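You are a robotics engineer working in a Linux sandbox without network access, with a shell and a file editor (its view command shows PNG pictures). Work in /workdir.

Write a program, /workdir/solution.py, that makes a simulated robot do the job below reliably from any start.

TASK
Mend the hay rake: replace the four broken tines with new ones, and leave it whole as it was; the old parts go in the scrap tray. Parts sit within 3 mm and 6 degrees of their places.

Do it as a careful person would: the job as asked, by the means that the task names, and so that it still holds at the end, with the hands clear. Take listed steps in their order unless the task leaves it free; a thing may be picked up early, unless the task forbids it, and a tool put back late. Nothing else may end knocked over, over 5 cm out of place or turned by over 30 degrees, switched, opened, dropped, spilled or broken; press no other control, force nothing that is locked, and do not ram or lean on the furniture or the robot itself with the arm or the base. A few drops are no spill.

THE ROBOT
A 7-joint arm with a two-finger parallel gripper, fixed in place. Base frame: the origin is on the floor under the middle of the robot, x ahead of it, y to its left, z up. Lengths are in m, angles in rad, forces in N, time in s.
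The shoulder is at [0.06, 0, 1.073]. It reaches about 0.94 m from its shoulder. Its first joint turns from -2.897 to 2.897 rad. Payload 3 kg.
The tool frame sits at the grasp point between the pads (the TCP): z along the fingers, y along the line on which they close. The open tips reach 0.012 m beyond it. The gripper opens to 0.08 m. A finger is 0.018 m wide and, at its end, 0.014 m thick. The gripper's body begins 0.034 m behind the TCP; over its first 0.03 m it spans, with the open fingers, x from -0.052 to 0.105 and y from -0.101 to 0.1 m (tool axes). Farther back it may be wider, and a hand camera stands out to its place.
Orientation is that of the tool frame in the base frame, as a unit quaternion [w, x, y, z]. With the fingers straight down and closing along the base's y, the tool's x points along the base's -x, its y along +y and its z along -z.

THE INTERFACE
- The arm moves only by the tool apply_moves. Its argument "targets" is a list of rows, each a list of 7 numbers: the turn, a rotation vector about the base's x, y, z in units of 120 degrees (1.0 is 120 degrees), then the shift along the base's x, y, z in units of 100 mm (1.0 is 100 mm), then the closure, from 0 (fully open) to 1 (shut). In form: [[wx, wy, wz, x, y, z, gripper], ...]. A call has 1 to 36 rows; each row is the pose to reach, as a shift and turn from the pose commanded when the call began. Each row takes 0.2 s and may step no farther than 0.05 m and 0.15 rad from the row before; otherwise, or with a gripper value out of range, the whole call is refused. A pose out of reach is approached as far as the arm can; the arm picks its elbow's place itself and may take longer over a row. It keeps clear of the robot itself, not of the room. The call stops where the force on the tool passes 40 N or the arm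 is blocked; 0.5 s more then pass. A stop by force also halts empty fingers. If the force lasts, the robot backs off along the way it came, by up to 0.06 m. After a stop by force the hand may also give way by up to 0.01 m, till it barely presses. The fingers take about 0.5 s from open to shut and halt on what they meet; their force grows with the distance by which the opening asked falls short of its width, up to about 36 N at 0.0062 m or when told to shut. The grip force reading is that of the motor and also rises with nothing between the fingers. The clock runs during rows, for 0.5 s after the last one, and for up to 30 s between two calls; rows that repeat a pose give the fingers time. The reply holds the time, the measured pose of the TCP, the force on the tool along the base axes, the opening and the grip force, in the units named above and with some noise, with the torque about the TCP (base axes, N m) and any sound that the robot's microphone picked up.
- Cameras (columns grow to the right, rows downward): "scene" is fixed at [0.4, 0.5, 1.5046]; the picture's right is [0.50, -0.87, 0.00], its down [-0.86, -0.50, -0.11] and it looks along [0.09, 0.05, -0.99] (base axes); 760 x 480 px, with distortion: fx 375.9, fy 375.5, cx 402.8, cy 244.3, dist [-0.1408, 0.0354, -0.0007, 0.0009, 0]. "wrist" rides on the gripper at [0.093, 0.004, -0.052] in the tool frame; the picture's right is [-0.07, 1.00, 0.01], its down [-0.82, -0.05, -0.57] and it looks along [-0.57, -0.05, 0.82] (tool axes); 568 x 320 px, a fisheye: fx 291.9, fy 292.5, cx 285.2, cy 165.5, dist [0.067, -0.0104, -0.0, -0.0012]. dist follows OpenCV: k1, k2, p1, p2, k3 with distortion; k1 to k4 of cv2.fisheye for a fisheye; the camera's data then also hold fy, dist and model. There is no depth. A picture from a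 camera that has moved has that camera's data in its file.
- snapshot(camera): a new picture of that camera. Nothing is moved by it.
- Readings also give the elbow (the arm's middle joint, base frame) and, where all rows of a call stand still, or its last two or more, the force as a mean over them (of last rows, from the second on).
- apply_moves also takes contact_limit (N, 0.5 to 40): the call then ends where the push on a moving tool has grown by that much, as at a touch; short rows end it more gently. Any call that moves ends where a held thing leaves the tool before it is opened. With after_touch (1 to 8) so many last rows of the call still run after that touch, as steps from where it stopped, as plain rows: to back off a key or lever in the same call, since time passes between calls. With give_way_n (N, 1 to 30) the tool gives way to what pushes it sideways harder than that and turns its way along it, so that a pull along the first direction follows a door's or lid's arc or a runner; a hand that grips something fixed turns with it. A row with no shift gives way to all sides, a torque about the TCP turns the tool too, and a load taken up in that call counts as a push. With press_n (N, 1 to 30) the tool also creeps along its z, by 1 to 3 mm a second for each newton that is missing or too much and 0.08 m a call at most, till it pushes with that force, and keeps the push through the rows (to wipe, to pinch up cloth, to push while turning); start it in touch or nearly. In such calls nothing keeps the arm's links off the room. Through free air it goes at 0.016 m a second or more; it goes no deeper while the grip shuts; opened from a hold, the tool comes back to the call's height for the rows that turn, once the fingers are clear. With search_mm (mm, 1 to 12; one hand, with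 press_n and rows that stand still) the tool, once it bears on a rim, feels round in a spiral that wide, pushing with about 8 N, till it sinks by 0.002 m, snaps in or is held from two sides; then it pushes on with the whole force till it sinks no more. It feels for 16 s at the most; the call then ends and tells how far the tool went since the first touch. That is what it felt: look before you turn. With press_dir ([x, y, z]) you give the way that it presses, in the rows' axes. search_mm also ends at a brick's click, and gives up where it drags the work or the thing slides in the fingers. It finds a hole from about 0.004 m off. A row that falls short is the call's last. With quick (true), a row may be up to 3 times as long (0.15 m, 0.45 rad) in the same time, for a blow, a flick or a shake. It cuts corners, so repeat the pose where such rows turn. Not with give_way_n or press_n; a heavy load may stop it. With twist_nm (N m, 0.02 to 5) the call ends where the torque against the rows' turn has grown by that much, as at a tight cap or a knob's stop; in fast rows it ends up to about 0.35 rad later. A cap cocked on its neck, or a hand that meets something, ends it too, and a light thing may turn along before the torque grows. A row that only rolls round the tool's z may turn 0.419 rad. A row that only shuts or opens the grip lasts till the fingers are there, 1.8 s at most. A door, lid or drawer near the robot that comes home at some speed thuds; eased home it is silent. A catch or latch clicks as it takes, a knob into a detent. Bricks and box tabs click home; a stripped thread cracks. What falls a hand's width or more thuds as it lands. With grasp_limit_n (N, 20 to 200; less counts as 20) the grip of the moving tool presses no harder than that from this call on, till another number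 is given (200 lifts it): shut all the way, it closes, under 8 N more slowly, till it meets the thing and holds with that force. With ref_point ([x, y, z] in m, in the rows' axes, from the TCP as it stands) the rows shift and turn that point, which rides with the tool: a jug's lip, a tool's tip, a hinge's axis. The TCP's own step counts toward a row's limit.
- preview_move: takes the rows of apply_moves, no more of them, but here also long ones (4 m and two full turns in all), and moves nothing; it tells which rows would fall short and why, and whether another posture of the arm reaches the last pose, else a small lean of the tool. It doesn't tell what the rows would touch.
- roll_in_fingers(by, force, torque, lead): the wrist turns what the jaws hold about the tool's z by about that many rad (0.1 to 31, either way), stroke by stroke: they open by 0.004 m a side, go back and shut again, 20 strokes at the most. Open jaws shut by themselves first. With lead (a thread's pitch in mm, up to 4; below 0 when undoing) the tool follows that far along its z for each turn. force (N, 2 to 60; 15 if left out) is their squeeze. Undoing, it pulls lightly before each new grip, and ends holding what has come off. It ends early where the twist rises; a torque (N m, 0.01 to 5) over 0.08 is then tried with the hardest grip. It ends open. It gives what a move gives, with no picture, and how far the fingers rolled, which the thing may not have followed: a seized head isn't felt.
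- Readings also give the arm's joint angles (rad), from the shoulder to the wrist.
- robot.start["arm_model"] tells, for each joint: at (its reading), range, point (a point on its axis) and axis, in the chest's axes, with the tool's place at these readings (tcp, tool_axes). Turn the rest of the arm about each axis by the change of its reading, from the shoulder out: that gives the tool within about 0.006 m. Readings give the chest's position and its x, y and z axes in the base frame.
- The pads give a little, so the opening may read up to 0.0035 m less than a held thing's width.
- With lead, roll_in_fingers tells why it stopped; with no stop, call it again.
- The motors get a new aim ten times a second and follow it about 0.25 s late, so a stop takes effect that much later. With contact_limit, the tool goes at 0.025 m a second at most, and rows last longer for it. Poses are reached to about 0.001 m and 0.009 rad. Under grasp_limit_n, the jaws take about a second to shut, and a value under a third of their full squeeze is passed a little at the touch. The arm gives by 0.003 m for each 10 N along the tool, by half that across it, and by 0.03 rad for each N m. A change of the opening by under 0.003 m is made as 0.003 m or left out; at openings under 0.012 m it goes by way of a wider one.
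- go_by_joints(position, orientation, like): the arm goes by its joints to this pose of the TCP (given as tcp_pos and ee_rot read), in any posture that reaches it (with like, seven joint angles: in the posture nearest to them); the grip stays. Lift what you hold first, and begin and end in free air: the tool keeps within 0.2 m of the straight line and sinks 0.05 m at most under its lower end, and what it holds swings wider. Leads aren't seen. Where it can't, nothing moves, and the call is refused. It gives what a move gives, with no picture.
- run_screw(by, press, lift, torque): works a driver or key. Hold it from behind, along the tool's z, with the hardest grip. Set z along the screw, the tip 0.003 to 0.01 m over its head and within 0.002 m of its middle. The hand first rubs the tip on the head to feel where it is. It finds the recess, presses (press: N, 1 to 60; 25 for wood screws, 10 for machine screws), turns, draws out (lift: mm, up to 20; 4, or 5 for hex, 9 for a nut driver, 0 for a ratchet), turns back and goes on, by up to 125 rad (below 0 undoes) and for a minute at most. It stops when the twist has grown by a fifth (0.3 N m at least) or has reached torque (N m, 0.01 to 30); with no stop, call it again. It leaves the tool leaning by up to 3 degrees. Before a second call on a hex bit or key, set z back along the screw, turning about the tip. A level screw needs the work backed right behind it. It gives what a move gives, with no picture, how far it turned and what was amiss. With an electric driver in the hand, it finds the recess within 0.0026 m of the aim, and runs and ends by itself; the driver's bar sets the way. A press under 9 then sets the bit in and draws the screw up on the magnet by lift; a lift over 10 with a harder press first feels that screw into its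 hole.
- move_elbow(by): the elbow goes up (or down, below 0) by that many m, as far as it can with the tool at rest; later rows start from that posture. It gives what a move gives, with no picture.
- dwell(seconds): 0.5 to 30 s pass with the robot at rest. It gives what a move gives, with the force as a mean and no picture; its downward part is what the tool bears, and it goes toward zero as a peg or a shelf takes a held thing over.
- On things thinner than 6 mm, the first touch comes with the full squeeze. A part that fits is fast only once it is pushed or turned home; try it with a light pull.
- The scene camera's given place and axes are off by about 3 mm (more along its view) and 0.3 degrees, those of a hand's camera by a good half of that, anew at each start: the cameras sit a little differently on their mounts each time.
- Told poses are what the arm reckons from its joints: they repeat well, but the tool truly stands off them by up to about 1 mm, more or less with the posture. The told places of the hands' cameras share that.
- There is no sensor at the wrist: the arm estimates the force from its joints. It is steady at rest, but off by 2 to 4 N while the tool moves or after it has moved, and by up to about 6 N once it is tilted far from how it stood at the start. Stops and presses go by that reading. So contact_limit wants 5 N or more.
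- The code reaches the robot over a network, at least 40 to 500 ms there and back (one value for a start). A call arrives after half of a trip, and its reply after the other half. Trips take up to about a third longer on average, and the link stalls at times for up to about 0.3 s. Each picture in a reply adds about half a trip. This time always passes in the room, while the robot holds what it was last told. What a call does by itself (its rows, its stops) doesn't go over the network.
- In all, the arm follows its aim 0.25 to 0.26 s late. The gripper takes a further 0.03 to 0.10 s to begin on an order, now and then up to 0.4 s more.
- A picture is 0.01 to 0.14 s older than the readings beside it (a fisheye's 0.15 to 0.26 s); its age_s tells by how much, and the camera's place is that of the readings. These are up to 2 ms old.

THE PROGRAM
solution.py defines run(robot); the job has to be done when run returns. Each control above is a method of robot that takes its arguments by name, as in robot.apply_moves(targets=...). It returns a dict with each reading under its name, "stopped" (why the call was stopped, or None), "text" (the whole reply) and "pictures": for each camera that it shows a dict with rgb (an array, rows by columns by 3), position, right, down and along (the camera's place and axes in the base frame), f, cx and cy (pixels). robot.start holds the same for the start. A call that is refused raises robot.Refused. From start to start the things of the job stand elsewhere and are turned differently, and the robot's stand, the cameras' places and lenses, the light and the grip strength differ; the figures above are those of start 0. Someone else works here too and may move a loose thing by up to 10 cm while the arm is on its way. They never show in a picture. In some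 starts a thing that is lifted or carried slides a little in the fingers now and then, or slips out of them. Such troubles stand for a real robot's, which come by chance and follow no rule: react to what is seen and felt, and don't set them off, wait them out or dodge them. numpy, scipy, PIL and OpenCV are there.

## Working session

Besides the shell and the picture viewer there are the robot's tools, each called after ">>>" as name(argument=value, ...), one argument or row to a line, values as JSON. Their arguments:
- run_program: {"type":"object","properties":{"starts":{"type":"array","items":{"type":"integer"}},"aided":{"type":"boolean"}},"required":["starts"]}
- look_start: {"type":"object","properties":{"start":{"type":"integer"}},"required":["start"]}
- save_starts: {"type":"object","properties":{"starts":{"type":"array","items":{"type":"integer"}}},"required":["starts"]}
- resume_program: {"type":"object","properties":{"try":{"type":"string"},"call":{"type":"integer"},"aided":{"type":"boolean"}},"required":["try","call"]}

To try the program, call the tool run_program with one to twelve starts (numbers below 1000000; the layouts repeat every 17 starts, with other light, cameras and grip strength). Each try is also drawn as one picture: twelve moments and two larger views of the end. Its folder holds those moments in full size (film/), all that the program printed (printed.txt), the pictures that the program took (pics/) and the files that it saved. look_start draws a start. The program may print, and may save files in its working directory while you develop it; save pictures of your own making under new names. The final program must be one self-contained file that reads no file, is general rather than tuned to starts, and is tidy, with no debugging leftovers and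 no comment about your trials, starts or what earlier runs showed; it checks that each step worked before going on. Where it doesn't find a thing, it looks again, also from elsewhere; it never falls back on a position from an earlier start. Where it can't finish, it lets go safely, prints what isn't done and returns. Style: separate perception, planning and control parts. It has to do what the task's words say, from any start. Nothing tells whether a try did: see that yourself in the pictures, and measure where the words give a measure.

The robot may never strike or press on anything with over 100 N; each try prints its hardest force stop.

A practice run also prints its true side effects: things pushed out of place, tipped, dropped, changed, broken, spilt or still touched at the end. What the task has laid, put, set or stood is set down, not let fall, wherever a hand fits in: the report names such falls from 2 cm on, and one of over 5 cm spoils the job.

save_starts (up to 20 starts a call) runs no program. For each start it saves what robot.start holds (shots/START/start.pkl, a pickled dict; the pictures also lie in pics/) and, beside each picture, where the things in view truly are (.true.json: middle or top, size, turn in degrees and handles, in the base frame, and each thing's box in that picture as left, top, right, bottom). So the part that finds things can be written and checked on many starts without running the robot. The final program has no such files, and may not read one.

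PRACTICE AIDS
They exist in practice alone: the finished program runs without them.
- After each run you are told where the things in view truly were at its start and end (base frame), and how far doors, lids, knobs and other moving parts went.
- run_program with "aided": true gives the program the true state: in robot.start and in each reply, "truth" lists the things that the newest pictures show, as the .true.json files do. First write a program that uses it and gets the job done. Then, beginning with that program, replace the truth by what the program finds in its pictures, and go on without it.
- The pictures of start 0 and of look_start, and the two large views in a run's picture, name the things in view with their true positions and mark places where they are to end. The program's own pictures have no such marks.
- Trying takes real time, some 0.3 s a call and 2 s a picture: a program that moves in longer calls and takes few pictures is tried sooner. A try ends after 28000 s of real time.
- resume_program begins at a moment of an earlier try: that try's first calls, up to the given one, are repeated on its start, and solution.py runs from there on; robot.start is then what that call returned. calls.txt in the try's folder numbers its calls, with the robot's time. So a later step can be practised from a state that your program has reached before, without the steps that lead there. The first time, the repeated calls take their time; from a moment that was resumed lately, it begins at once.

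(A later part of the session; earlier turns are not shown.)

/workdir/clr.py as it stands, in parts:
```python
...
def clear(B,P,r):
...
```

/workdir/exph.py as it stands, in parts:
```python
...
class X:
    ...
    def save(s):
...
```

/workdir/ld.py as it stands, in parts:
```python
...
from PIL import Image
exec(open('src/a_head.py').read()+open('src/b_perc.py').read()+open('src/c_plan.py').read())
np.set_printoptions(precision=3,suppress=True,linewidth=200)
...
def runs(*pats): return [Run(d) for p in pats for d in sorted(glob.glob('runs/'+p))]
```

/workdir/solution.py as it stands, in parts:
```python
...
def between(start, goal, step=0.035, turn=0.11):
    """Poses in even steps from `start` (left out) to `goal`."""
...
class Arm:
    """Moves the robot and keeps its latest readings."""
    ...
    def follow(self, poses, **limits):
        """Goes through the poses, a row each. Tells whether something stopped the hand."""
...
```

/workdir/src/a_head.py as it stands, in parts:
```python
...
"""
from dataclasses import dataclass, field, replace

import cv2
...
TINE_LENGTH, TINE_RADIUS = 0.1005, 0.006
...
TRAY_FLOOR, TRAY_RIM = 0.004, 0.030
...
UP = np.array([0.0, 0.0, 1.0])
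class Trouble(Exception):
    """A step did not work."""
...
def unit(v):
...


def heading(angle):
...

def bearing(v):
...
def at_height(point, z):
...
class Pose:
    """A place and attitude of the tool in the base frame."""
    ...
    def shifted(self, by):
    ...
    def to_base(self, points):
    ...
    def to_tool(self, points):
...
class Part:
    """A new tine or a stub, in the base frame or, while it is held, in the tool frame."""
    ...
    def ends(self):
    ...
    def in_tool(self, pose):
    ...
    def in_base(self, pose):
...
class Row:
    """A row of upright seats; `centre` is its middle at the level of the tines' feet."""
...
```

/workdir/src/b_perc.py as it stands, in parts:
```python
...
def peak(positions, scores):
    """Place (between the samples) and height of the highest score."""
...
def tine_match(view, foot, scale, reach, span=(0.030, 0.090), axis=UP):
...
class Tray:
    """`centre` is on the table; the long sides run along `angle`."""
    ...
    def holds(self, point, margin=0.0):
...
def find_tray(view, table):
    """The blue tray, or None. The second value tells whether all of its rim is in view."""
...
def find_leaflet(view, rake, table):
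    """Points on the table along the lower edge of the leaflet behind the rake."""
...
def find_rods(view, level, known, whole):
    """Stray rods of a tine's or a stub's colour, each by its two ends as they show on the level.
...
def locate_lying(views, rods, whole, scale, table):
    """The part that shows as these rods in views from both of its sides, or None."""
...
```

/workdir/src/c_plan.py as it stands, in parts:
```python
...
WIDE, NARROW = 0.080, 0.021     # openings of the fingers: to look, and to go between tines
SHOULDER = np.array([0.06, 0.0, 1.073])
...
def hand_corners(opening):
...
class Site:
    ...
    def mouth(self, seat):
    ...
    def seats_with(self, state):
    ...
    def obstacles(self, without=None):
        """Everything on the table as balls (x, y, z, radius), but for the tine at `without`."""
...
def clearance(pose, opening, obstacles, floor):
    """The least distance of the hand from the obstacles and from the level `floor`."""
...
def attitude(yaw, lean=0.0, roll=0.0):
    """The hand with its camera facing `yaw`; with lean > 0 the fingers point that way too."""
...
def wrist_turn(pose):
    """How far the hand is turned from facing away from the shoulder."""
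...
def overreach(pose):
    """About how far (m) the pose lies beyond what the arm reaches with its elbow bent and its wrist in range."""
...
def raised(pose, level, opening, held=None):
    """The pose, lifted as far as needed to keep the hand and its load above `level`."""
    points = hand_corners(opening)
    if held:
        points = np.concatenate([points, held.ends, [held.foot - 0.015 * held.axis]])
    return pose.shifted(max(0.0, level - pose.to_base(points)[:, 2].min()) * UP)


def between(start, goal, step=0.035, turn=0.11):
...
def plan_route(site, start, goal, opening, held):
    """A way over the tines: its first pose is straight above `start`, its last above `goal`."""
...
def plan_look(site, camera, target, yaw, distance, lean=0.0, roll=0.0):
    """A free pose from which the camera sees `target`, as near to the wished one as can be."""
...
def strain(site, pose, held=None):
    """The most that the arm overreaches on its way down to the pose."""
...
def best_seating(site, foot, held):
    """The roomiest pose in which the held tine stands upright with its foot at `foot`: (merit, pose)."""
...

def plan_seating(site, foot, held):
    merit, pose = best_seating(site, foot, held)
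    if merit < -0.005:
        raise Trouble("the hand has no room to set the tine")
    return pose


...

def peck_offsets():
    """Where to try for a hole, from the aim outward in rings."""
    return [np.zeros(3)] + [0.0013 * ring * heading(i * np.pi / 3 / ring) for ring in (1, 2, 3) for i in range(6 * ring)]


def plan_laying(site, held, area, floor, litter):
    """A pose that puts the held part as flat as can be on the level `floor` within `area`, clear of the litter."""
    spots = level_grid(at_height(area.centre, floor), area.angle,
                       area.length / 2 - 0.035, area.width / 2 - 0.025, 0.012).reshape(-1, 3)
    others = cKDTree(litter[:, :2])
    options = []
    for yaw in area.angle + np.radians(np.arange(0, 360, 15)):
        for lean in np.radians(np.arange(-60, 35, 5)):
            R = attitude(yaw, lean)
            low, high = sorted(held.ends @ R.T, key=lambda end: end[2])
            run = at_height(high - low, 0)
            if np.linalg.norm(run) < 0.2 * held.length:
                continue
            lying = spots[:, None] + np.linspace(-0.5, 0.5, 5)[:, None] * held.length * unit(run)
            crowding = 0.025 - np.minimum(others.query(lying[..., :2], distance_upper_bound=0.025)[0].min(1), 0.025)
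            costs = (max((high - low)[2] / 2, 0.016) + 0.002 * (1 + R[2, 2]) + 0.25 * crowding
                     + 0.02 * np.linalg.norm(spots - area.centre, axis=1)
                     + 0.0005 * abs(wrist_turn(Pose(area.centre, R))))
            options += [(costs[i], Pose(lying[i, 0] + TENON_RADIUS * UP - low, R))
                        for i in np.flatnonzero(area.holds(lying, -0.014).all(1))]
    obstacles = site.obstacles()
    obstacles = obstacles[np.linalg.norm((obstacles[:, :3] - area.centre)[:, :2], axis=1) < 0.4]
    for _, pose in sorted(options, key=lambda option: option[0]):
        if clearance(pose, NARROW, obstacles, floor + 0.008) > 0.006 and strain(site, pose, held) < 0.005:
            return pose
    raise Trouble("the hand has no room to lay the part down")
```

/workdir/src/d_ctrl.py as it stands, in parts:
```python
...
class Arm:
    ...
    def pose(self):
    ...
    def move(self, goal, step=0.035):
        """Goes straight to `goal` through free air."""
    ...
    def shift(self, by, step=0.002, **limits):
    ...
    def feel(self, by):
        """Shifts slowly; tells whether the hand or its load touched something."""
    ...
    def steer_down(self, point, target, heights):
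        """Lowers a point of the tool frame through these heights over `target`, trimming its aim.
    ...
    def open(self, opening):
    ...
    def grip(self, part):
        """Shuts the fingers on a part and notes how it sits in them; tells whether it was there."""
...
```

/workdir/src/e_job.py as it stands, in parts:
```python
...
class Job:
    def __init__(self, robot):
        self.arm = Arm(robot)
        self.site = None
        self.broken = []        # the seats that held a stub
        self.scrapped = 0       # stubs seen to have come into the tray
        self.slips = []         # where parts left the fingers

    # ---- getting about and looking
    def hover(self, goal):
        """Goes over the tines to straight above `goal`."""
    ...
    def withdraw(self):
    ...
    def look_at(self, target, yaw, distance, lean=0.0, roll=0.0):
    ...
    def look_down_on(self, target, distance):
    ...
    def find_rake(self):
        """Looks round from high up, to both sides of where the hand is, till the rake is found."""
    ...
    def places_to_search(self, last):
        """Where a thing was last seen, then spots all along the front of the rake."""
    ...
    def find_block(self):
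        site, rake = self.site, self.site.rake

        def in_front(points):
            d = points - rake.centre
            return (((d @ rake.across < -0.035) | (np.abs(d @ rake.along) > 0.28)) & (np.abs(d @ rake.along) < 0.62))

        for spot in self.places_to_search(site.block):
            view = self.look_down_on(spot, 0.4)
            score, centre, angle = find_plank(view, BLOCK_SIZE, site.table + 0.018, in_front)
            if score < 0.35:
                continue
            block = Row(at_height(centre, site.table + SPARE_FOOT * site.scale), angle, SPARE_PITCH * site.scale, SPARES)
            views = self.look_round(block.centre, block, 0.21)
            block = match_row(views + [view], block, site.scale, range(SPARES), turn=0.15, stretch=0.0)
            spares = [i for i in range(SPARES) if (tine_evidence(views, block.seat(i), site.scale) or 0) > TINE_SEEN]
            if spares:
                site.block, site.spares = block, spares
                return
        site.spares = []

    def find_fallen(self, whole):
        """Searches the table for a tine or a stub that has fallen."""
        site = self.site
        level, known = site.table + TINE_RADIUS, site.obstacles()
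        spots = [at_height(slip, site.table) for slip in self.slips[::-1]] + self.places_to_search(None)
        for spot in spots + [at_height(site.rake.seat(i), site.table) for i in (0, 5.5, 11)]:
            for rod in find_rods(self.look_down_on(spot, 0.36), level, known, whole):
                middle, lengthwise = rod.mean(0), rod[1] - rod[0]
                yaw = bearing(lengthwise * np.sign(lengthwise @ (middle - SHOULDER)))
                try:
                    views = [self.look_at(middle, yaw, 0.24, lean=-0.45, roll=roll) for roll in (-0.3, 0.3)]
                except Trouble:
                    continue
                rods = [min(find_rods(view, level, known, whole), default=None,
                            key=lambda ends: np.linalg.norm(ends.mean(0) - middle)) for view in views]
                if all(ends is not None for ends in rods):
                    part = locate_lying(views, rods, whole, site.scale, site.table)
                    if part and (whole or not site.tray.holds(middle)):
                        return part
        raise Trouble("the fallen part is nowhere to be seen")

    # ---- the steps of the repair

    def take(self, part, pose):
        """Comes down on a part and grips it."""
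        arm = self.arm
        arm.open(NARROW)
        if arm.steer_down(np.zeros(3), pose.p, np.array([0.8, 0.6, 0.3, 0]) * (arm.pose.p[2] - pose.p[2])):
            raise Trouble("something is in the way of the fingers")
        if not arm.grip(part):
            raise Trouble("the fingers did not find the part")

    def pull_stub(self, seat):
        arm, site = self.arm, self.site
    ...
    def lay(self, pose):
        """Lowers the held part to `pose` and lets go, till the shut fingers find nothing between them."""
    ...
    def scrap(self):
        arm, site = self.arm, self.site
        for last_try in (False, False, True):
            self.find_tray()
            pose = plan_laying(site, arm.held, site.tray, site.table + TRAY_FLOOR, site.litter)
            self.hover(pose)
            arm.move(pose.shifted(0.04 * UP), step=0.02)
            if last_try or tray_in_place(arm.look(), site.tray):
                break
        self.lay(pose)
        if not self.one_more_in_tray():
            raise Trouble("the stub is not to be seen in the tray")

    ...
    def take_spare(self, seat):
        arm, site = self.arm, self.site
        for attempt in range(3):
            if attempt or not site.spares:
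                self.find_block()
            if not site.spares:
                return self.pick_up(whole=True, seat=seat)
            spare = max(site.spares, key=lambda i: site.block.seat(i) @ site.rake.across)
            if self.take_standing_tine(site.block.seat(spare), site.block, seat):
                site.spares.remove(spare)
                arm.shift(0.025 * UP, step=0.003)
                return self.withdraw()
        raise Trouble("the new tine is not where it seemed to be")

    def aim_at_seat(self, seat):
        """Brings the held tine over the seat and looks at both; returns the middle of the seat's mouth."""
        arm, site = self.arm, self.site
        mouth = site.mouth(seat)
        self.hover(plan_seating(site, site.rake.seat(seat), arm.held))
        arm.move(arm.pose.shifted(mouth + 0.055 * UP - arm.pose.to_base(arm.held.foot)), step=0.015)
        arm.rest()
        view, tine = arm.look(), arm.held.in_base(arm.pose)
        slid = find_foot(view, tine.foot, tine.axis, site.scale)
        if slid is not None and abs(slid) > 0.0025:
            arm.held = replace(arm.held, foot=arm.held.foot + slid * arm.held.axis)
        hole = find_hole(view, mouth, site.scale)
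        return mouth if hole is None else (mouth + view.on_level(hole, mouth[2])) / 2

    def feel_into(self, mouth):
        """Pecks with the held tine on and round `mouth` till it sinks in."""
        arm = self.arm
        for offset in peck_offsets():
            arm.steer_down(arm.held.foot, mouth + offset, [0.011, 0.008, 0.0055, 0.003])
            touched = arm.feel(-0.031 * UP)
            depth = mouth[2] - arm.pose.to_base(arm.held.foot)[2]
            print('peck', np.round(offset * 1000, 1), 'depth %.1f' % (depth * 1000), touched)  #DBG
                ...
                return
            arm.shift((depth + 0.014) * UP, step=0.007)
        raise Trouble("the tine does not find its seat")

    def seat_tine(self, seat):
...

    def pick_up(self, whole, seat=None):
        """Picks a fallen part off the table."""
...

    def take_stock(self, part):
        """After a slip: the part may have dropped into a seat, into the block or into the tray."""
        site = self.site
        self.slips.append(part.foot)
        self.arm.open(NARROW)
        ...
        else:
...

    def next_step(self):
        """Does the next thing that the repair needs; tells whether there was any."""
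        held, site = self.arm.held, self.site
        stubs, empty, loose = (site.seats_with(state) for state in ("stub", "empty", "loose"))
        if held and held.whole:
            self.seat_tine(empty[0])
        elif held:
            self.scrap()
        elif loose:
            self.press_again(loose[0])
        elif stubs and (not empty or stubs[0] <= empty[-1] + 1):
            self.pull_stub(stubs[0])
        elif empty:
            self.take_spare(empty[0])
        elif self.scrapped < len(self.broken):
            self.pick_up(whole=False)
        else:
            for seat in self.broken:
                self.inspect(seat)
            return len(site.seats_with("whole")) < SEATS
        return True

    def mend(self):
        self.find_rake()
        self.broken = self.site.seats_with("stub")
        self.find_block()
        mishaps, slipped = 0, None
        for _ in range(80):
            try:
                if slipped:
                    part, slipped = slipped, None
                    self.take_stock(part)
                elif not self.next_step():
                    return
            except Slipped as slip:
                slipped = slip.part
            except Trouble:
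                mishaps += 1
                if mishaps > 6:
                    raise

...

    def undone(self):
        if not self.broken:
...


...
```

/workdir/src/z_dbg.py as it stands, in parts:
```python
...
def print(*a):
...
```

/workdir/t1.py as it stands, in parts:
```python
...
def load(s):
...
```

```bash
cd /workdir && cat > t_pick.py <<'E'
from ld import *
def site_of(r):
    s=r.site;T=r.T
    t=re.findall(r'= find_tray.*Tray\(\[(.*?)\] (\S+) (\S+) (\S+)\),True',T)[-1];s.tray=Tray(np.array(t[0].split(),float),*map(float,t[1:]))
    b=re.findall(r'take_standing_tine\s+\[.*?\] Row\(\[(.*?)\] (\S+) (\S+) 4',T)[-1];s.block=Row(np.array(b[0].split(),float),float(b[1]),float(b[2]),4)
    v=re.findall(r'= find_leaflet V(\d+)',T)[-1];s.leaflet=find_leaflet(r.v(v),s.rake,s.table)
    return s
if __name__=='__main__':
  for r in runs('017*'):
    s=site_of(r);m=re.findall(r'= locate_lying.*Part\(True \[(.*?)\] \[(.*?)\] (\S+)\)',r.T)
    seat=int(re.findall(r'>> take_spare\s+(\d+)',r.T)[-1]);s.seats[seat]='empty'
    print(r.name,'seat',seat,s.rake.seat(seat),'angle',np.degrees(s.rake.angle),s.tray,s.block)
    if not m: continue
    m=m[-1];part=Part(True,np.array(m[0].split(),float),np.array(m[1].split(),float),float(m[2]));print(part)
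    ob=s.obstacles();point=part.foot+.66*part.length*part.axis;floor=part.ends[:,2].min()-.006*s.scale
    for yaw in bearing(part.axis)+np.array([0,np.pi]):
        for lean in (-60,-50,-40,-30,0,20,40):
            R=attitude(yaw,np.radians(lean));pose=raised(Pose(point-.004*R[:,2],R),floor+.001,NARROW);h=part.in_tool(pose)
            print(' yaw %.0f lean %d lift %.1f clear %.1f strain %.1f seatlean %.0f seat %.1f'%(np.degrees(yaw),lean,1000*(pose.p-point+.004*R[:,2])[2],1000*clearance(pose,NARROW,ob,-np.inf),1000*strain(s,pose),np.degrees(np.arctan2(-h.axis[0],-h.axis[2])),1000*best_seating(s,s.rake.seat(seat),h)[0]))
E
python3 t_pick.py
```

```text
205 seat 9 [0.462 0.508 0.769] angle -45.429823575922974 Tray(centre=array([0.045, 0.684, 0.749]), angle=-0.8425, length=0.1744, width=0.1085) Row(centre=array([0.491, 0.34 , 0.756]), angle=-0.5308, pitch=0.042, count=4)
Part(whole=True, foot=array([0.483, 0.39 , 0.755]), axis=array([-0.777,  0.63 , -0.   ]), length=0.0984)
 yaw 141 lean -60 lift 16.2 clear -18.9 strain 0.0 seatlean 30 seat 6.9
 yaw 141 lean -50 lift 7.2 clear -17.2 strain 0.0 seatlean 40 seat 4.5
 yaw 141 lean -40 lift 7.0 clear -22.6 strain 0.0 seatlean 50 seat -2.9
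 yaw 141 lean -30 lift 6.5 clear -22.6 strain 0.0 seatlean 60 seat -4.4
 yaw 141 lean 0 lift 3.1 clear -20.2 strain 0.0 seatlean 90 seat -34.6
 yaw 141 lean 20 lift 5.7 clear -20.4 strain 0.0 seatlean 110 seat -64.3
 yaw 141 lean 40 lift 32.8 clear -17.1 strain 0.0 seatlean 130 seat -141.1
 yaw 321 lean -60 lift 16.2 clear -12.8 strain 0.0 seatlean -150 seat -191.7
 yaw 321 lean -50 lift 7.2 clear -15.6 strain 0.0 seatlean -140 seat -170.5
 yaw 321 lean -40 lift 7.0 clear -17.6 strain 0.0 seatlean -130 seat -141.6
 yaw 321 lean -30 lift 6.5 clear -23.0 strain 0.0 seatlean -120 seat -105.9
 yaw 321 lean 0 lift 3.1 clear -20.2 strain 0.0 seatlean -90 seat -3.8
 yaw 321 lean 20 lift 5.7 clear -8.7 strain 0.0 seatlean -70 seat -5.0
 yaw 321 lean 40 lift 32.8 clear -14.2 strain 0.0 seatlean -50 seat 4.9
206 seat 9 [0.585 0.356 0.772] angle -59.25529517242974 Tray(centre=array([0.344, 0.489, 0.751]), angle=-0.1107, length=0.1612, width=0.1122) Row(centre=array([0.464, 0.259, 0.758]), angle=-1.1519, pitch=0.0444, count=4)
207 seat 9 [0.432 0.482 0.766] angle -45.871001078173705 Tray(centre=array([0.161, 0.579, 0.746]), angle=-0.7854, length=0.1725, width=0.1131) Row(centre=array([0.399, 0.279, 0.753]), angle=-1.2424, pitch=0.0416, count=4)
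Part(whole=True, foot=array([0.356, 0.455, 0.753]), axis=array([-0.239,  0.971,  0.   ]), length=0.0975)
 yaw 104 lean -60 lift 16.2 clear -31.9 strain 0.1 seatlean 30 seat 6.7
 yaw 104 lean -50 lift 7.2 clear -32.6 strain 0.0 seatlean 40 seat 0.3
 yaw 104 lean -40 lift 7.1 clear -25.5 strain 0.0 seatlean 50 seat -3.7
 yaw 104 lean -30 lift 6.6 clear -21.2 strain 0.0 seatlean 60 seat -5.3
 yaw 104 lean 0 lift 3.2 clear -17.9 strain 0.0 seatlean 90 seat -35.4
 yaw 104 lean 20 lift 5.8 clear -16.9 strain 0.0 seatlean 110 seat -65.0
 yaw 104 lean 40 lift 32.8 clear -12.7 strain 0.0 seatlean 130 seat -141.9
 yaw 284 lean -60 lift 16.2 clear -9.6 strain 53.4 seatlean -150 seat -192.4
 yaw 284 lean -50 lift 7.2 clear -9.9 strain 53.4 seatlean -140 seat -171.2
 yaw 284 lean -40 lift 7.1 clear -13.6 strain 53.3 seatlean -130 seat -142.3
 yaw 284 lean -30 lift 6.6 clear -13.4 strain 53.2 seatlean -120 seat -106.7
 yaw 284 lean 0 lift 3.2 clear -17.9 strain 53.0 seatlean -90 seat -4.0
 yaw 284 lean 20 lift 5.8 clear -22.2 strain 52.9 seatlean -70 seat -5.9
 yaw 284 lean 40 lift 32.8 clear -20.8 strain 52.7 seatlean -50 seat 3.7
208 seat 5 [0.444 0.632 0.756] angle -51.348477599624374 Tray(centre=array([0.232, 0.645, 0.736]), angle=0.9025, length=0.1609, width=0.1109) Row(centre=array([0.465, 0.369, 0.743]), angle=-1.2828, pitch=0.0433, count=4)
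Part(whole=True, foot=array([0.302, 0.701, 0.745]), axis=array([-0.596,  0.803, -0.   ]), length=0.1014)
 yaw 127 lean -60 lift 16.0 clear -10.0 strain 165.4 seatlean 30 seat 7.6
 yaw 127 lean -50 lift 7.0 clear -10.0 strain 140.9 seatlean 40 seat 5.2
 yaw 127 lean -40 lift 6.9 clear -10.0 strain 113.8 seatlean 50 seat 6.2
 yaw 127 lean -30 lift 6.4 clear -10.0 strain 86.5 seatlean 60 seat 5.1
 yaw 127 lean 0 lift 3.0 clear -21.2 strain 13.0 seatlean 90 seat -32.1
 yaw 127 lean 20 lift 5.6 clear -23.5 strain 0.0 seatlean 110 seat -61.7
 yaw 127 lean 40 lift 32.6 clear -17.7 strain 0.0 seatlean 130 seat -138.6
 yaw 307 lean -60 lift 16.0 clear -23.5 strain 43.8 seatlean -150 seat -189.4
 yaw 307 lean -50 lift 7.0 clear -25.4 strain 43.8 seatlean -140 seat -168.1
 yaw 307 lean -40 lift 6.9 clear -20.5 strain 43.9 seatlean -130 seat -139.2
 yaw 307 lean -30 lift 6.4 clear -22.7 strain 43.9 seatlean -120 seat -103.5
 yaw 307 lean 0 lift 3.0 clear -21.2 strain 44.1 seatlean -90 seat 1.3
 yaw 307 lean 20 lift 5.6 clear -10.0 strain 60.1 seatlean -70 seat 3.9
 yaw 307 lean 40 lift 32.6 clear -1.6 strain 110.3 seatlean -50 seat 6.5
```

View /workdir/runs/017_start205/film.png

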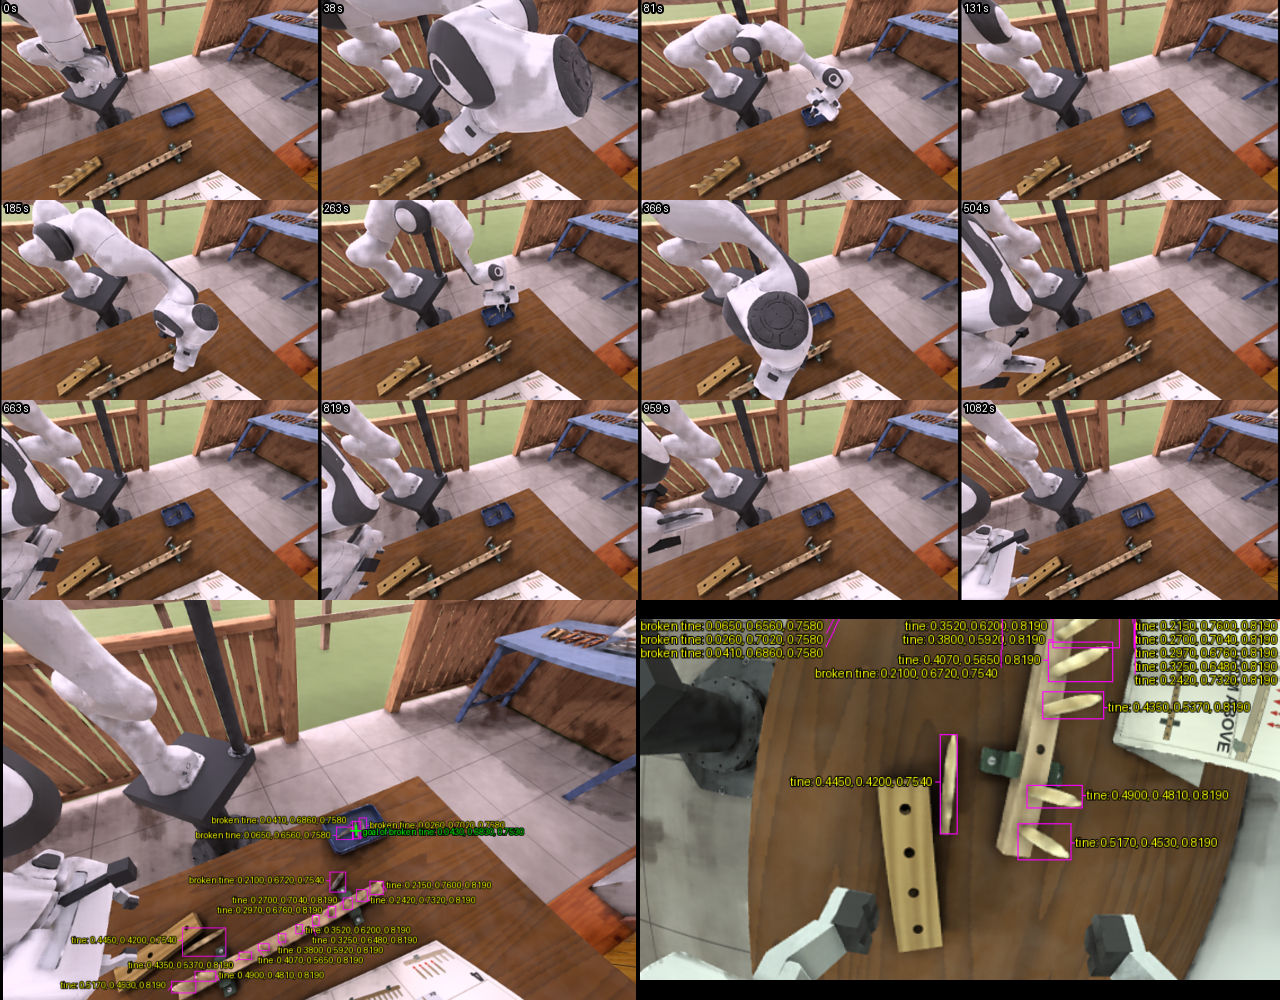

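```bash
cd /workdir && grep -n -B7 -A2 'did not get' runs/017_start207/trace.txt | head -14 | cut -c1-200; sed -n '364,368p' runs/017_start207/calls.txt | cut -c1-300; ls shots | head -30 | tr '\n' ' '; python3 - <<'E'
import json,glob
f=sorted(glob.glob('/workdir/shots/1/pics/*scene*.true.json'))[0]
d=json.load(open(f));print(type(d));L=d if isinstance(d,list) else d.get('things',d)
print([t.get('name') for t in L] if isinstance(L,list) else list(L))
E
```

```text
510-   #360 apply 12 630.2 [0.3563, 0.2908, 0.9231] F [0.4, -0.4, 0.4] w 0.08 g 0.1  
511-   #361 apply 1 631.2 [0.3565, 0.2908, 0.9235] F [0.5, -0.5, 0.3] w 0.08 g 0.2  
512-   #362 snap V67
513-   #363 apply 15 635.5 [0.3758, 0.2442, 0.9237] F [0.0, 0.6, 0.0] w 0.08 g 0.1  
514-   #364 apply 1 636.6 [0.3757, 0.2444, 0.9236] F [0.0, 1.1, 0.1] w 0.08 g 0.0  
515-   #365 snap V68
516-   #366 apply 16 638.7 [0.3064, 0.3368, 0.9514] F [-0.5, 0.1, 0.0] w 0.08 g 0.0  
517:!! find_block Trouble('the hand did not get where it should')
518:!! take_spare Trouble('the hand did not get where it should')
519->> take_spare  9
520->> find_block 
364 636.6 s apply_moves
365 636.9 s snapshot
366 638.7 s apply_moves
367 641.0 s apply_moves
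368 642.0 s apply_moves
0 1 10 11 12 13 14 15 16 17 1705 2 21 22 3 34 38 39 4 5 56 6 7 8 9 <class 'dict'>
['tine', 'tine', 'tine', 'tine', 'tine', 'tine', 'tine', 'tine', 'tine', 'tine', 'tine', 'tine', 'broken tine', 'broken tine', 'broken tine', 'broken tine']
```

```bash
cd /workdir && sed -n '520,526p' runs/017_start207/trace.txt | cut -c1-200; cat > t366.py <<'E'
from t_pick import *
r=runs('017_start207')[0];s=site_of(r);v=r.v(68);p=v.pose
cam=(p.to_tool(v.told_place),v.told_axes[2]@p.R)
rake=s.rake
print(p.p,np.degrees(wrist_turn(p)))
for t in (.15,.28):
  for a in (0,.25,-.25):
    sp=at_height(rake.centre+a*rake.along-t*rake.across,s.table);yaw=bearing(sp-SHOULDER)
    g=plan_look(s,cam,sp+.13*.4*heading(yaw),yaw,.4,-.5);w=plan_route(s,p,g,.08,None)
    print(t,a,sp,g.p,len(w)-1,np.degrees(wrist_turn(g)),np.round([overreach(x) for x in w],3).max(), min(np.linalg.norm(x.p-[0.3064, 0.3368, 0.9514]) for x in w))
E
python3 t366.py; grep -n "find_plank" runs/017_start207/trace.txt | sed -n '1,14p' | cut -c1-150
```

```text
>> find_block 
   #367 apply 7 641.0 [0.4443, 0.306, 1.0545] F [-1.3, -0.4, 1.6] w 0.08 g 0.1  
   #368 apply 1 642.0 [0.4445, 0.3061, 1.0544] F [-1.3, -0.5, 1.7] w 0.08 g 0.0  
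   #369 snap V69
  = find_plank V69 [0.1800,0.0420,0.0240] 0.7644  -> [0.4701,[0.3918 0.2786 0.7644],-1.2043] (0.8s)
   #370 apply 12 647.4 [0.3572, 0.2911, 0.9233] F [-0.3, 1.4, 1.3] w 0.08 g 0.1  
   #371 apply 1 648.4 [0.3572, 0.2913, 0.9235] F [-0.3, 1.5, 1.2] w 0.08 g 0.0  
[0.376 0.244 0.924] 26.36254699834223
0.15 0 [0.23  0.475 0.746] [0.254 0.521 1.054] 10 0.7596793031214474 0.0 0.03603395638179518
0.15 0.25 [0.404 0.296 0.746] [0.448 0.324 1.054] 6 0.8362580485332975 0.0 0.1136960721564967
0.15 -0.25 [0.056 0.655 0.746] [0.063 0.657 1.05 ] 16 0.6429738175054615 0.0 0.01440352522918152
0.28 0 [0.137 0.385 0.746] [0.154 0.434 1.054] 10 0.9522236934502337 0.0 0.03534440029288331
0.28 0.25 [0.311 0.205 0.746] [0.355 0.232 1.054] 7 1.1250073797401212 0.0 0.11543280573010253
0.28 -0.25 [-0.037  0.564  0.746] [-0.039  0.616  1.054] 17 0.6771741394157516 0.0 0.027524089113727924
8:  = find_plank V0 [0.5100,0.0300,0.0360] 0.7650 -> [0.0920,[0.1378 0.7028 0.765 ],-0.7854] (1.0s)
14:  = find_plank V1 [0.5100,0.0300,0.0360] 0.7650 -> [0.5870,[0.3383 0.5796 0.765 ],-0.7854] (0.9s)
18:  = find_plank V2 [0.5100,0.0300,0.0360] 0.7650 -> [0.5531,[0.3431 0.5738 0.765 ],-0.7854] (1.0s)
45:  = find_plank V9 [0.1800,0.0420,0.0240] 0.7644  -> [0.4438,[0.3976 0.2787 0.7644],-1.0996] (0.9s)
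300:  = find_plank V30 [0.1800,0.0420,0.0240] 0.7644  -> [0.4668,[0.3975 0.2753 0.7644],-1.1257] (0.9s)
409:  = find_plank V40 [0.1800,0.0420,0.0240] 0.7644  -> [0.4783,[0.3955 0.276  0.7644],-1.0734] (0.9s)
419:  = find_plank V43 [0.1800,0.0420,0.0240] 0.7644  -> [0.5180,[0.3958 0.2797 0.7644],-1.1519] (0.8s)
429:  = find_plank V46 [0.1800,0.0420,0.0240] 0.7644  -> [0.4643,[0.3961 0.2762 0.7644],-1.0734] (0.8s)
439:  = find_plank V49 [0.1800,0.0420,0.0240] 0.7644  -> [0.1226,[-0.0282  0.5541  0.7644],-0.8116] (0.8s)
443:  = find_plank V50 [0.1800,0.0420,0.0240] 0.7644  -> [0.5305,[0.391  0.2746 0.7644],-1.0996] (0.8s)
453:  = find_plank V53 [0.1800,0.0420,0.0240] 0.7644  -> [0.4824,[0.3977 0.2765 0.7644],-1.1519] (0.7s)
463:  = find_plank V56 [0.1800,0.0420,0.0240] 0.7644  -> [0.1449,[0.2144 0.53   0.7644],-0.7592] (0.8s)
489:  = find_plank V60 [0.1800,0.0420,0.0240] 0.7644  -> [0.4852,[0.3966 0.2764 0.7644],-1.0996] (0.9s)
499:  = find_plank V63 [0.1800,0.0420,0.0240] 0.7644  -> [0.5162,[0.3948 0.2796 0.7644],-1.1257] (1.0s)
```

```bash
cd /workdir && cat src/[a-e]_*.py > solution.py && cat >> solution.py <<'E'

def run(robot):
    robot.start['pictures']=robot.snapshot(camera='wrist')['pictures']
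    r=robot.dwell(seconds=0.5); robot.start.update({k:v for k,v in r.items() if k!='pictures'})
    arm=Arm(robot); print(r['text'][-400:])
    g=Pose(np.array([0.063,0.657,1.05]),attitude(bearing(np.array([0.056,0.655,0])-SHOULDER),-0.5))
    w=between(arm.pose,g);print(len(w))
    arm.follow(w);print(arm.reply['text'])
E
python3 -c "import solution"
```

```text
(no output)
```

>>> resume_program(
  try="017_start207",
  call=364,
)

```text
start 207: the program ran to its end; ended at 643 s after 3 calls; force stops 0; side effects: hr broken3 was dropped, not set down; picture: runs/018_start207/film.png
truly, at the start (base frame, m): tine middle [0.189, 0.732, 0.814], turned -46.0 degrees; tine middle [0.364, 0.332, 0.801], turned -88.0 degrees; tine middle [0.243, 0.677, 0.814], turned -46.0 degrees; tine middle [0.27, 0.649, 0.814], turned -46.0 degrees; tine middle [0.383, 0.295, 0.801], turned 42.0 degrees; tine middle [0.401, 0.257, 0.801], turned -37.0 degrees; tine middle [0.351, 0.565, 0.814], turned -46.0 degrees; tine middle [0.378, 0.537, 0.814], turned -46.0 degrees; tine middle [0.405, 0.51, 0.814], turned -46.0 degrees; tine middle [0.419, 0.22, 0.801], turned 18.0 degrees; tine middle [0.459, 0.454, 0.814], turned -46.0 degrees; tine middle [0.486, 0.426, 0.814], turned -46.0 degrees; broken tine middle [0.216, 0.705, 0.795], turned -46.0 degrees; broken tine middle [0.297, 0.621, 0.795], turned -46.0 degrees; broken tine middle [0.324, 0.593, 0.795], turned -46.0 degrees; broken tine middle [0.432, 0.482, 0.795], turned -46.0 degrees
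truly, at the end (base frame, m): tine middle [0.189, 0.732, 0.814], turned -46.0 degrees; tine middle [0.216, 0.705, 0.814], turned -66.0 degrees; tine middle [0.243, 0.677, 0.814], turned -46.0 degrees; tine middle [0.27, 0.649, 0.814], turned -46.0 degrees; tine middle [0.297, 0.621, 0.814], turned 67.0 degrees; tine middle [0.345, 0.502, 0.751], turned 13.0 degrees; tine middle [0.351, 0.565, 0.814], turned -46.0 degrees; tine middle [0.378, 0.537, 0.814], turned -46.0 degrees; tine middle [0.405, 0.51, 0.814], turned -46.0 degrees; tine middle [0.324, 0.593, 0.814], turned 75.0 degrees; tine middle [0.459, 0.454, 0.814], turned -46.0 degrees; tine middle [0.486, 0.426, 0.814], turned -46.0 degrees; broken tine middle [0.165, 0.564, 0.754], turned 28.0 degrees; broken tine middle [0.13, 0.603, 0.754], turned 134.0 degrees; broken tine middle [0.235, 0.625, 0.751], turned 23.0 degrees; broken tine middle [0.194, 0.56, 0.754], turned 48.0 degrees
: 638.4
tcp_pos: [0.3758, 0.2446, 0.9236]
ee_rot: [0.001, -0.531, 0.848, 0.002]
contact_force: [0.0, 1.1, 0.0]
mean force: [0.06, 1.04, 0.05]
ft_torque: [-0.09, 0.06, 0.23]
width: 0.08
finger_force: 0.1
joint angles: [2.642, 0.469, -1.904, 2.676, 0.682, 0.75, -0.951]
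elbow: [-0.0069, 0.1252, 1.367]
chest position: [0.0, 0.0001, 1.073]
chest axes: [[1.0, 0.0, 0.0], [0.0, 1.0, 0.0], [0.0, 0.0, 1.0]]
16
clock: 642.6
tcp_pos: [0.063, 0.6571, 1.0501]
ee_rot: [0.175, 0.686, -0.684, 0.176]
contact_force: [-2.0, -0.3, 2.0]
ft_torque: [-0.29, -0.17, 0.45]
width: 0.08
finger_force: 0.1
joint angles: [1.925, 0.97, -0.834, 0.789, 0.548, 2.065, -0.232]
elbow: [0.0161, 0.2949, 1.2058]
joints allow a turn about the tool's z of: [2.443, -3.491]
chest position: [0.0001, 0.0001, 1.073]
chest axes: [[1.0, 0.0, 0.0], [0.0, 1.0, 0.0], [0.0, 0.0, 1.0]]
```

```bash
cd /workdir && cp -r src src_v3 && python3 - <<'E'
import re
def sub(f,a,b):
    s=open(f).read();assert s.count(a)==1,(f,a,s.count(a));open(f,'w').write(s.replace(a,b))
def between(f,a,b,new):
    s=open(f).read();i=s.index(a);j=s.index(b,i);open(f,'w').write(s[:i]+new+s[j:])
P='src/c_plan.py';J='src/e_job.py';C='src/d_ctrl.py';H='src/a_head.py'
sub(H,'from dataclasses import dataclass, field, replace\n','from collections import Counter\nfrom dataclasses import dataclass, field, replace\nfrom itertools import product\n')
between(P,'def plan_seating','def peck_offsets','''def plan_seating(site, seat, held):
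    """The pose in which the held tine stands in the seat, or None if the hand has no room for that."""
    merit, pose = best_seating(site, site.rake.seat(seat), held)
    return pose if merit > -0.004 else None


def lying_grip(site, part, share, yaw, lean):
    """A pose that has the pads round a lying part, at that share of its length."""
    R = attitude(bearing(part.axis) + yaw, lean)
    floor = part.ends[:, 2].min() - TINE_RADIUS * site.scale
    return raised(Pose(part.foot + share * part.length * part.axis - 0.004 * R[:, 2], R), floor + 0.001, NARROW)


def plan_raising_grip(site, tine, seat, obstacles, room):
    """A grip on a lying tine that leans enough to stand it in `seat` afterwards, or None."""
    for lean in np.radians([-48, -43, -36, -30]):
        pose = lying_grip(site, tine, 0.66, 0.0, lean)
        if (clearance(pose, NARROW, obstacles, -np.inf) > room and strain(site, pose) < 0.005
                and plan_seating(site, seat, tine.in_tool(pose))):
            return pose
    return None


def plan_pick_up(site, part, seat):
    """A grip on a lying part: (pose, opening). Where room is short, the fingers come askew and turn the part."""
    obstacles = site.obstacles()
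    pose = plan_raising_grip(site, part, seat, obstacles, 0.002) if part.whole else None
    if pose:
        return pose, NARROW
    low = cKDTree(obstacles[obstacles[:, 2] < site.bar_top, :2])
    best = (-0.008, None)
    for share, skew in product((0.2, 0.35, 0.5, 0.65, 0.78), np.radians(np.arange(-60, 61, 15))):
        opening = NARROW + 2 * TINE_RADIUS * (1 / np.cos(skew) - 1) + 0.02 * abs(np.tan(skew))
        turned = (part.foot + share * part.length * part.axis
                  + np.linspace(-share, 1 - share, 8)[:, None] * part.length * heading(bearing(part.axis) + skew))
        cramped = max(0.0, 0.012 - low.query(turned[:, :2])[0].min())
        cost = 0.003 * abs(skew) + 0.003 * abs(share - 0.5) + 0.3 * cramped
        for side, lean in product((0, np.pi), np.radians([0, -15, 15, -30, -45])):
            pose = lying_grip(site, part, share, side + skew, lean)
            room = min(clearance(pose, opening, obstacles, -np.inf), 0.004)
            merit = room - strain(site, pose) - 0.001 * abs(lean) - cost
            if room > -0.001 and merit > best[0]:
                best = (merit, (pose, opening))
    if best[1] is None:
        raise Trouble("the hand cannot get at the fallen part")
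    return best[1]


''')
sub(P,'''def plan_laying(site, held, area, floor, litter):
    """A pose that puts the held part as flat as can be on the level `floor` within `area`, clear of the litter."""
''','''def layings(site, held, area, floor, litter):
    """Ways to lay the held part on the level `floor` within `area`: (pose, the part as it then lies).

    The first are those that hold it flattest and keep it clearest of the litter.
    """
''')
sub(P,'''            return pose
    raise Trouble("the hand has no room to lay the part down")
''','''            part = held.in_base(pose)
            axis = unit(at_height(part.axis, 0))
            foot = part.foot if part.axis[2] > 0 else part.ends[1] - part.length * axis
            yield pose, replace(part, foot=at_height(foot, floor + TINE_RADIUS), axis=axis)


def plan_scrapping(site, held):
    for pose, _ in layings(site, held, site.tray, site.table + TRAY_FLOOR, site.litter):
        return pose
    raise Trouble("the hand has no room to lay the stub in the tray")


def plan_setting_aside(site, held, seat):
    """A pose that lays the held part before the rake; with a seat, so that it can be gripped anew for that."""
    rake, obstacles = site.rake, site.obstacles()
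    strip = Tray(at_height(rake.centre - 0.115 * rake.across, site.table), rake.angle, 0.44, 0.17)
    low = obstacles[obstacles[:, 2] < site.bar_top]
    for pose, part in layings(site, held, strip, site.table, low):
        if seat is None or plan_raising_grip(site, part, seat, obstacles, 0.015):
            return pose
    raise Trouble("the hand has no room to lay the part down")
''')

sub(J,'''        self.slips = []         # where parts left the fingers
''','''        self.strays = []        # where parts left the fingers before their time
        self.inspected = set()  # mended seats that have been looked at
        self.mishaps = Counter()
''')
sub(J,'''            if spares:
                site.block, site.spares = block, spares
                return
        site.spares = []
''','''            if spares:
                site.block, site.spares = block, spares
                return
            if site.block and np.linalg.norm((centre - site.block.centre)[:2]) < 0.025:
                break
        site.spares = []
''')
between(J,'    def find_fallen','    # ---- the steps','''    def find_fallen(self, whole):
        """Searches the table for a tine or a stub that has fallen."""
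        site = self.site
        spots = self.strays[::-1] + self.places_to_search(None) + [site.rake.seat(i) for i in (0, 5.5, 11)]
        for spot in spots:
            view = self.look_down_on(at_height(spot, site.table), 0.36)
            for rod in find_rods(view, site.table + TINE_RADIUS, site.obstacles(), whole):
                if whole or not (site.tray and site.tray.holds(rod.mean(0))):
                    part = self.close_in_on_rod(rod, whole)
                    if part:
                        return part
        raise Trouble("the fallen part is nowhere to be seen")

    def close_in_on_rod(self, rod, whole):
        site = self.site
        middle, lengthwise = rod.mean(0), rod[1] - rod[0]
        yaw = bearing(lengthwise * np.copysign(1, lengthwise @ (middle - SHOULDER)))
        views, rods = [], []
        for roll in (-0.3, 0.3, 0.0, -0.6, 0.6):
            try:
                view = self.look_at(middle, yaw, 0.24, lean=-0.45, roll=roll)
            except Trouble:
                continue
            near = [ends for ends in find_rods(view, site.table + TINE_RADIUS, site.obstacles(), whole)
                    if np.linalg.norm(ends.mean(0) - middle) < 0.035]
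            if near:
                views.append(view)
                rods.append(near[0])
            if len(views) == 2:
                return locate_lying(views, rods, whole, site.scale, site.table)
        return None

''')
sub(J,'plan_laying(site, arm.held, site.tray, site.table + TRAY_FLOOR, site.litter)','plan_scrapping(site, arm.held)')
sub(J,'if attempt or not site.spares:','if attempt or self.mishaps[seat] or not site.spares:')
sub(J,'return self.pick_up(whole=True, seat=seat)','return self.pick_up(seat)')
sub(J,'self.hover(plan_seating(site, site.rake.seat(seat), arm.held))','self.hover(plan_seating(site, seat, arm.held))')
sub(J,'''        """Brings the held tine over the seat and looks at both; returns the middle of the seat's mouth."""''','''        """Brings the held tine over the seat and looks at both; returns the middle of the seat's mouth."""''')
sub(J,'''                return
            arm.shift((depth + 0.014) * UP, step=0.007)
''','''                return
            arm.shift((max(depth, 0) + 0.014) * UP, step=0.007)
            if touched and abs(depth) > 0.0025:
                arm.held = tilted_in_fingers(arm.held, arm.camera[0], UP @ arm.pose.R, depth)
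''')
between(J,'    def pick_up','    def take_stock','''    def pick_up(self, seat=None):
        """Picks a fallen part off the table: a tine for the seat or, without one, a stub."""
        arm, site = self.arm, self.site
        part = self.find_fallen(whole=seat is not None)
        pose, opening = plan_pick_up(site, part, seat)
        self.hover(pose)
        arm.open(opening)
        arm.move(pose.shifted(0.045 * UP), step=0.015)
        if arm.steer_down(np.zeros(3), pose.p, [0.03, 0.02, 0.006]):
            raise Trouble("something is in the way of the fingers")
        flat = part.axis[2] == 0
        if arm.feel((-0.012 if flat else -0.006) * UP) and flat:
            floor = arm.pose.to_base(hand_corners(opening))[:, 2].min()
            print('dbg floor', floor, part.foot[2], site.table)  #DBG
            part = replace(part, foot=at_height(part.foot, floor + TINE_RADIUS * site.scale))
            arm.shift(0.001 * UP)
        if not arm.grip(part):
            raise Trouble("the fingers did not find the part")
        self.withdraw()

    def set_aside(self, seat=None):
        """Lays the held part on the table; with a seat, to grip it better for that."""
        pose = plan_setting_aside(self.site, self.arm.held, seat)
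        self.hover(pose)
        self.arm.move(pose.shifted(0.04 * UP), step=0.02)
        self.strays.append(pose.p)
        self.lay(pose)

''')
sub(J,'self.slips.append(part.foot)','self.strays.append(part.foot)')
between(J,'    def next_step','    def undone','''    def next_step(self):
        """What the repair needs next, as (step,) or (step, seat), leaving out what has failed too often."""
        held, site = self.arm.held, self.site
        stubs, empty, loose, whole = ([seat for seat in site.seats_with(state) if self.mishaps[seat] < PATIENCE]
                                      for state in ("stub", "empty", "loose", "whole"))
        pulled = len(self.broken) - site.seats.count("stub")
        tidying = self.mishaps[None] < PATIENCE
        if held and held.whole and empty:
            return (self.seat_tine if plan_seating(site, empty[0], held) else self.set_aside), empty[0]
        if held:
            return (self.scrap if tidying and not held.whole else self.set_aside),
        if loose:
            return self.press_again, loose[0]
        if stubs and (not empty or stubs[0] <= empty[-1] + 1):
            return self.pull_stub, stubs[0]
        if empty:
            return self.take_spare, empty[0]
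        if tidying and self.scrapped < pulled:
            return self.pick_up,
        return next(((self.inspect, seat) for seat in self.broken if seat in whole and seat not in self.inspected), None)

    def mend(self):
        self.find_rake()
        self.broken = self.site.seats_with("stub")
        self.find_block()
        slipped = None
        for _ in range(80):
            step, *seat = self.next_step() or (None,)
            try:
                if slipped:
                    part, slipped = slipped, None
                    self.take_stock(part)
                elif step:
                    step(*seat)
                else:
                    return
            except Slipped as slip:
                slipped = slip.part
            except Trouble as trouble:
                print(f"Setback: {trouble}.")
                self.mishaps[seat[0] if seat else None] += 1

    def leave(self):
        """Lays down what is still held and lifts the hand clear."""
        if self.arm.held:
            self.set_aside()
        if self.site:
            self.withdraw()
            self.arm.shift(0.06 * UP, step=0.02)

''')
E
grep -n "depth" runs/016*/trace.txt runs/014*/trace.txt runs/013*/trace.txt | awk '{print $(NF-1)}' | sort -n | uniq -c | head -20
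```

```text
      3 -0.
      5 0.
      1 [-0.
      4 [-0.1
      6 [-0.2
      4 [-0.3
      3 [-0.4
      3 [-0.5
      1 [-0.6
      1 [-0.7
      3 [-0.8
      1 [-1.
      1 [0.1
      1 [0.3
      1 [0.9
      3 0.1
      1 0.2
      3 0.3
      1 0.4
      1 2.1
```

```bash
cd /workdir && grep -h "PRINT peck" runs/016*/trace.txt runs/014*/trace.txt runs/013*/trace.txt | awk '{printf "%.0f\n", $(NF-1)}' | sort -n | uniq -c | tr '\n' ';'; cat > t_tilt.py <<'E'
from ld import *
out=[];ims=[]
for r in runs('016*','017*','014*'):
    row=[]
    for m in re.findall(r'= find_foot V(\d+) \[(.*?)\] \[(.*?)\] (\S+)',r.T):
        v=r.v(m[0]);foot=np.array(m[1].split(),float);ax=unit(np.array(m[2].split(),float));sc=float(m[3])
        piv=foot+ax*((v.pose.p+0.004*v.pose.R[:,2]-foot)@ax)
        T=np.radians(np.arange(-25,25.1,1));S=[]
        for t in T:
            Q=Rotation.from_rotvec(t*v.pose.R[:,1]).as_matrix()
            k=tine_match(v,piv+Q@(foot-piv),sc,0.002,(0.020,0.045),Q@ax)
            S.append(k[2].max() if k else 0)
        S=gaussian_filter1d(np.array(S),2)
        row.append('%.1f(%.2f)'%(np.degrees(peak(T,S)[0]),S.max()))
        if len(ims)<6 and len(row)==2: ims.append(np.clip(v.rgb,0,255).astype(np.uint8)[60:,150:420])
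    print(r.name,*row)
Image.fromarray(np.hstack(ims)).save('v/a.png')
E
python3 t_tilt.py
```

```text
      3 -0;     43 0;      1 2;      1 3;      4 13;      6 14;     21 15;      1 16;112 5.2(0.71) 4.9(0.76) 5.6(0.78) 5.2(0.77)
113 0.9(0.68) 4.6(0.50) 1.3(0.53) 3.2(0.52)
115 1.7(0.76) 4.8(0.63) 4.2(0.68) 3.0(0.80)
200 4.0(0.77) 5.0(0.61) 5.2(0.67) 4.1(0.79)
201 4.5(0.76) 3.4(0.76) 6.0(0.78) 4.9(0.77)
202 5.1(0.72) 7.2(0.49) 5.8(0.54) 6.7(0.72)
203 3.1(0.76) 6.3(0.75) 4.6(0.78) 5.0(0.80)
204 7.6(0.67) 8.3(0.76) 7.8(0.77) 7.9(0.77)
205 5.4(0.76) 5.8(0.74) 4.0(0.76)
206 3.7(0.74) 5.5(0.70) 4.9(0.69)
207 3.9(0.76) 3.9(0.76) 3.7(0.76)
208 2.7(0.76) 3.2(0.81)
110 3.0(0.78) 3.7(0.77) 3.8(0.79) 3.9(0.79)
111 2.9(0.76) 3.2(0.76) 4.5(0.76) 4.5(0.80)
112
113 -0.6(0.68)
114 3.9(0.79) 3.9(0.76) 4.6(0.73) 4.6(0.50)
115
116 4.9(0.82) 4.9(0.80) 6.7(0.81) 6.2(0.81)
117 4.1(0.73) 4.4(0.61) 5.1(0.64) 5.4(0.75)
118 0.1(0.74) 7.3(0.74) 7.8(0.77) 7.8(0.78)
```

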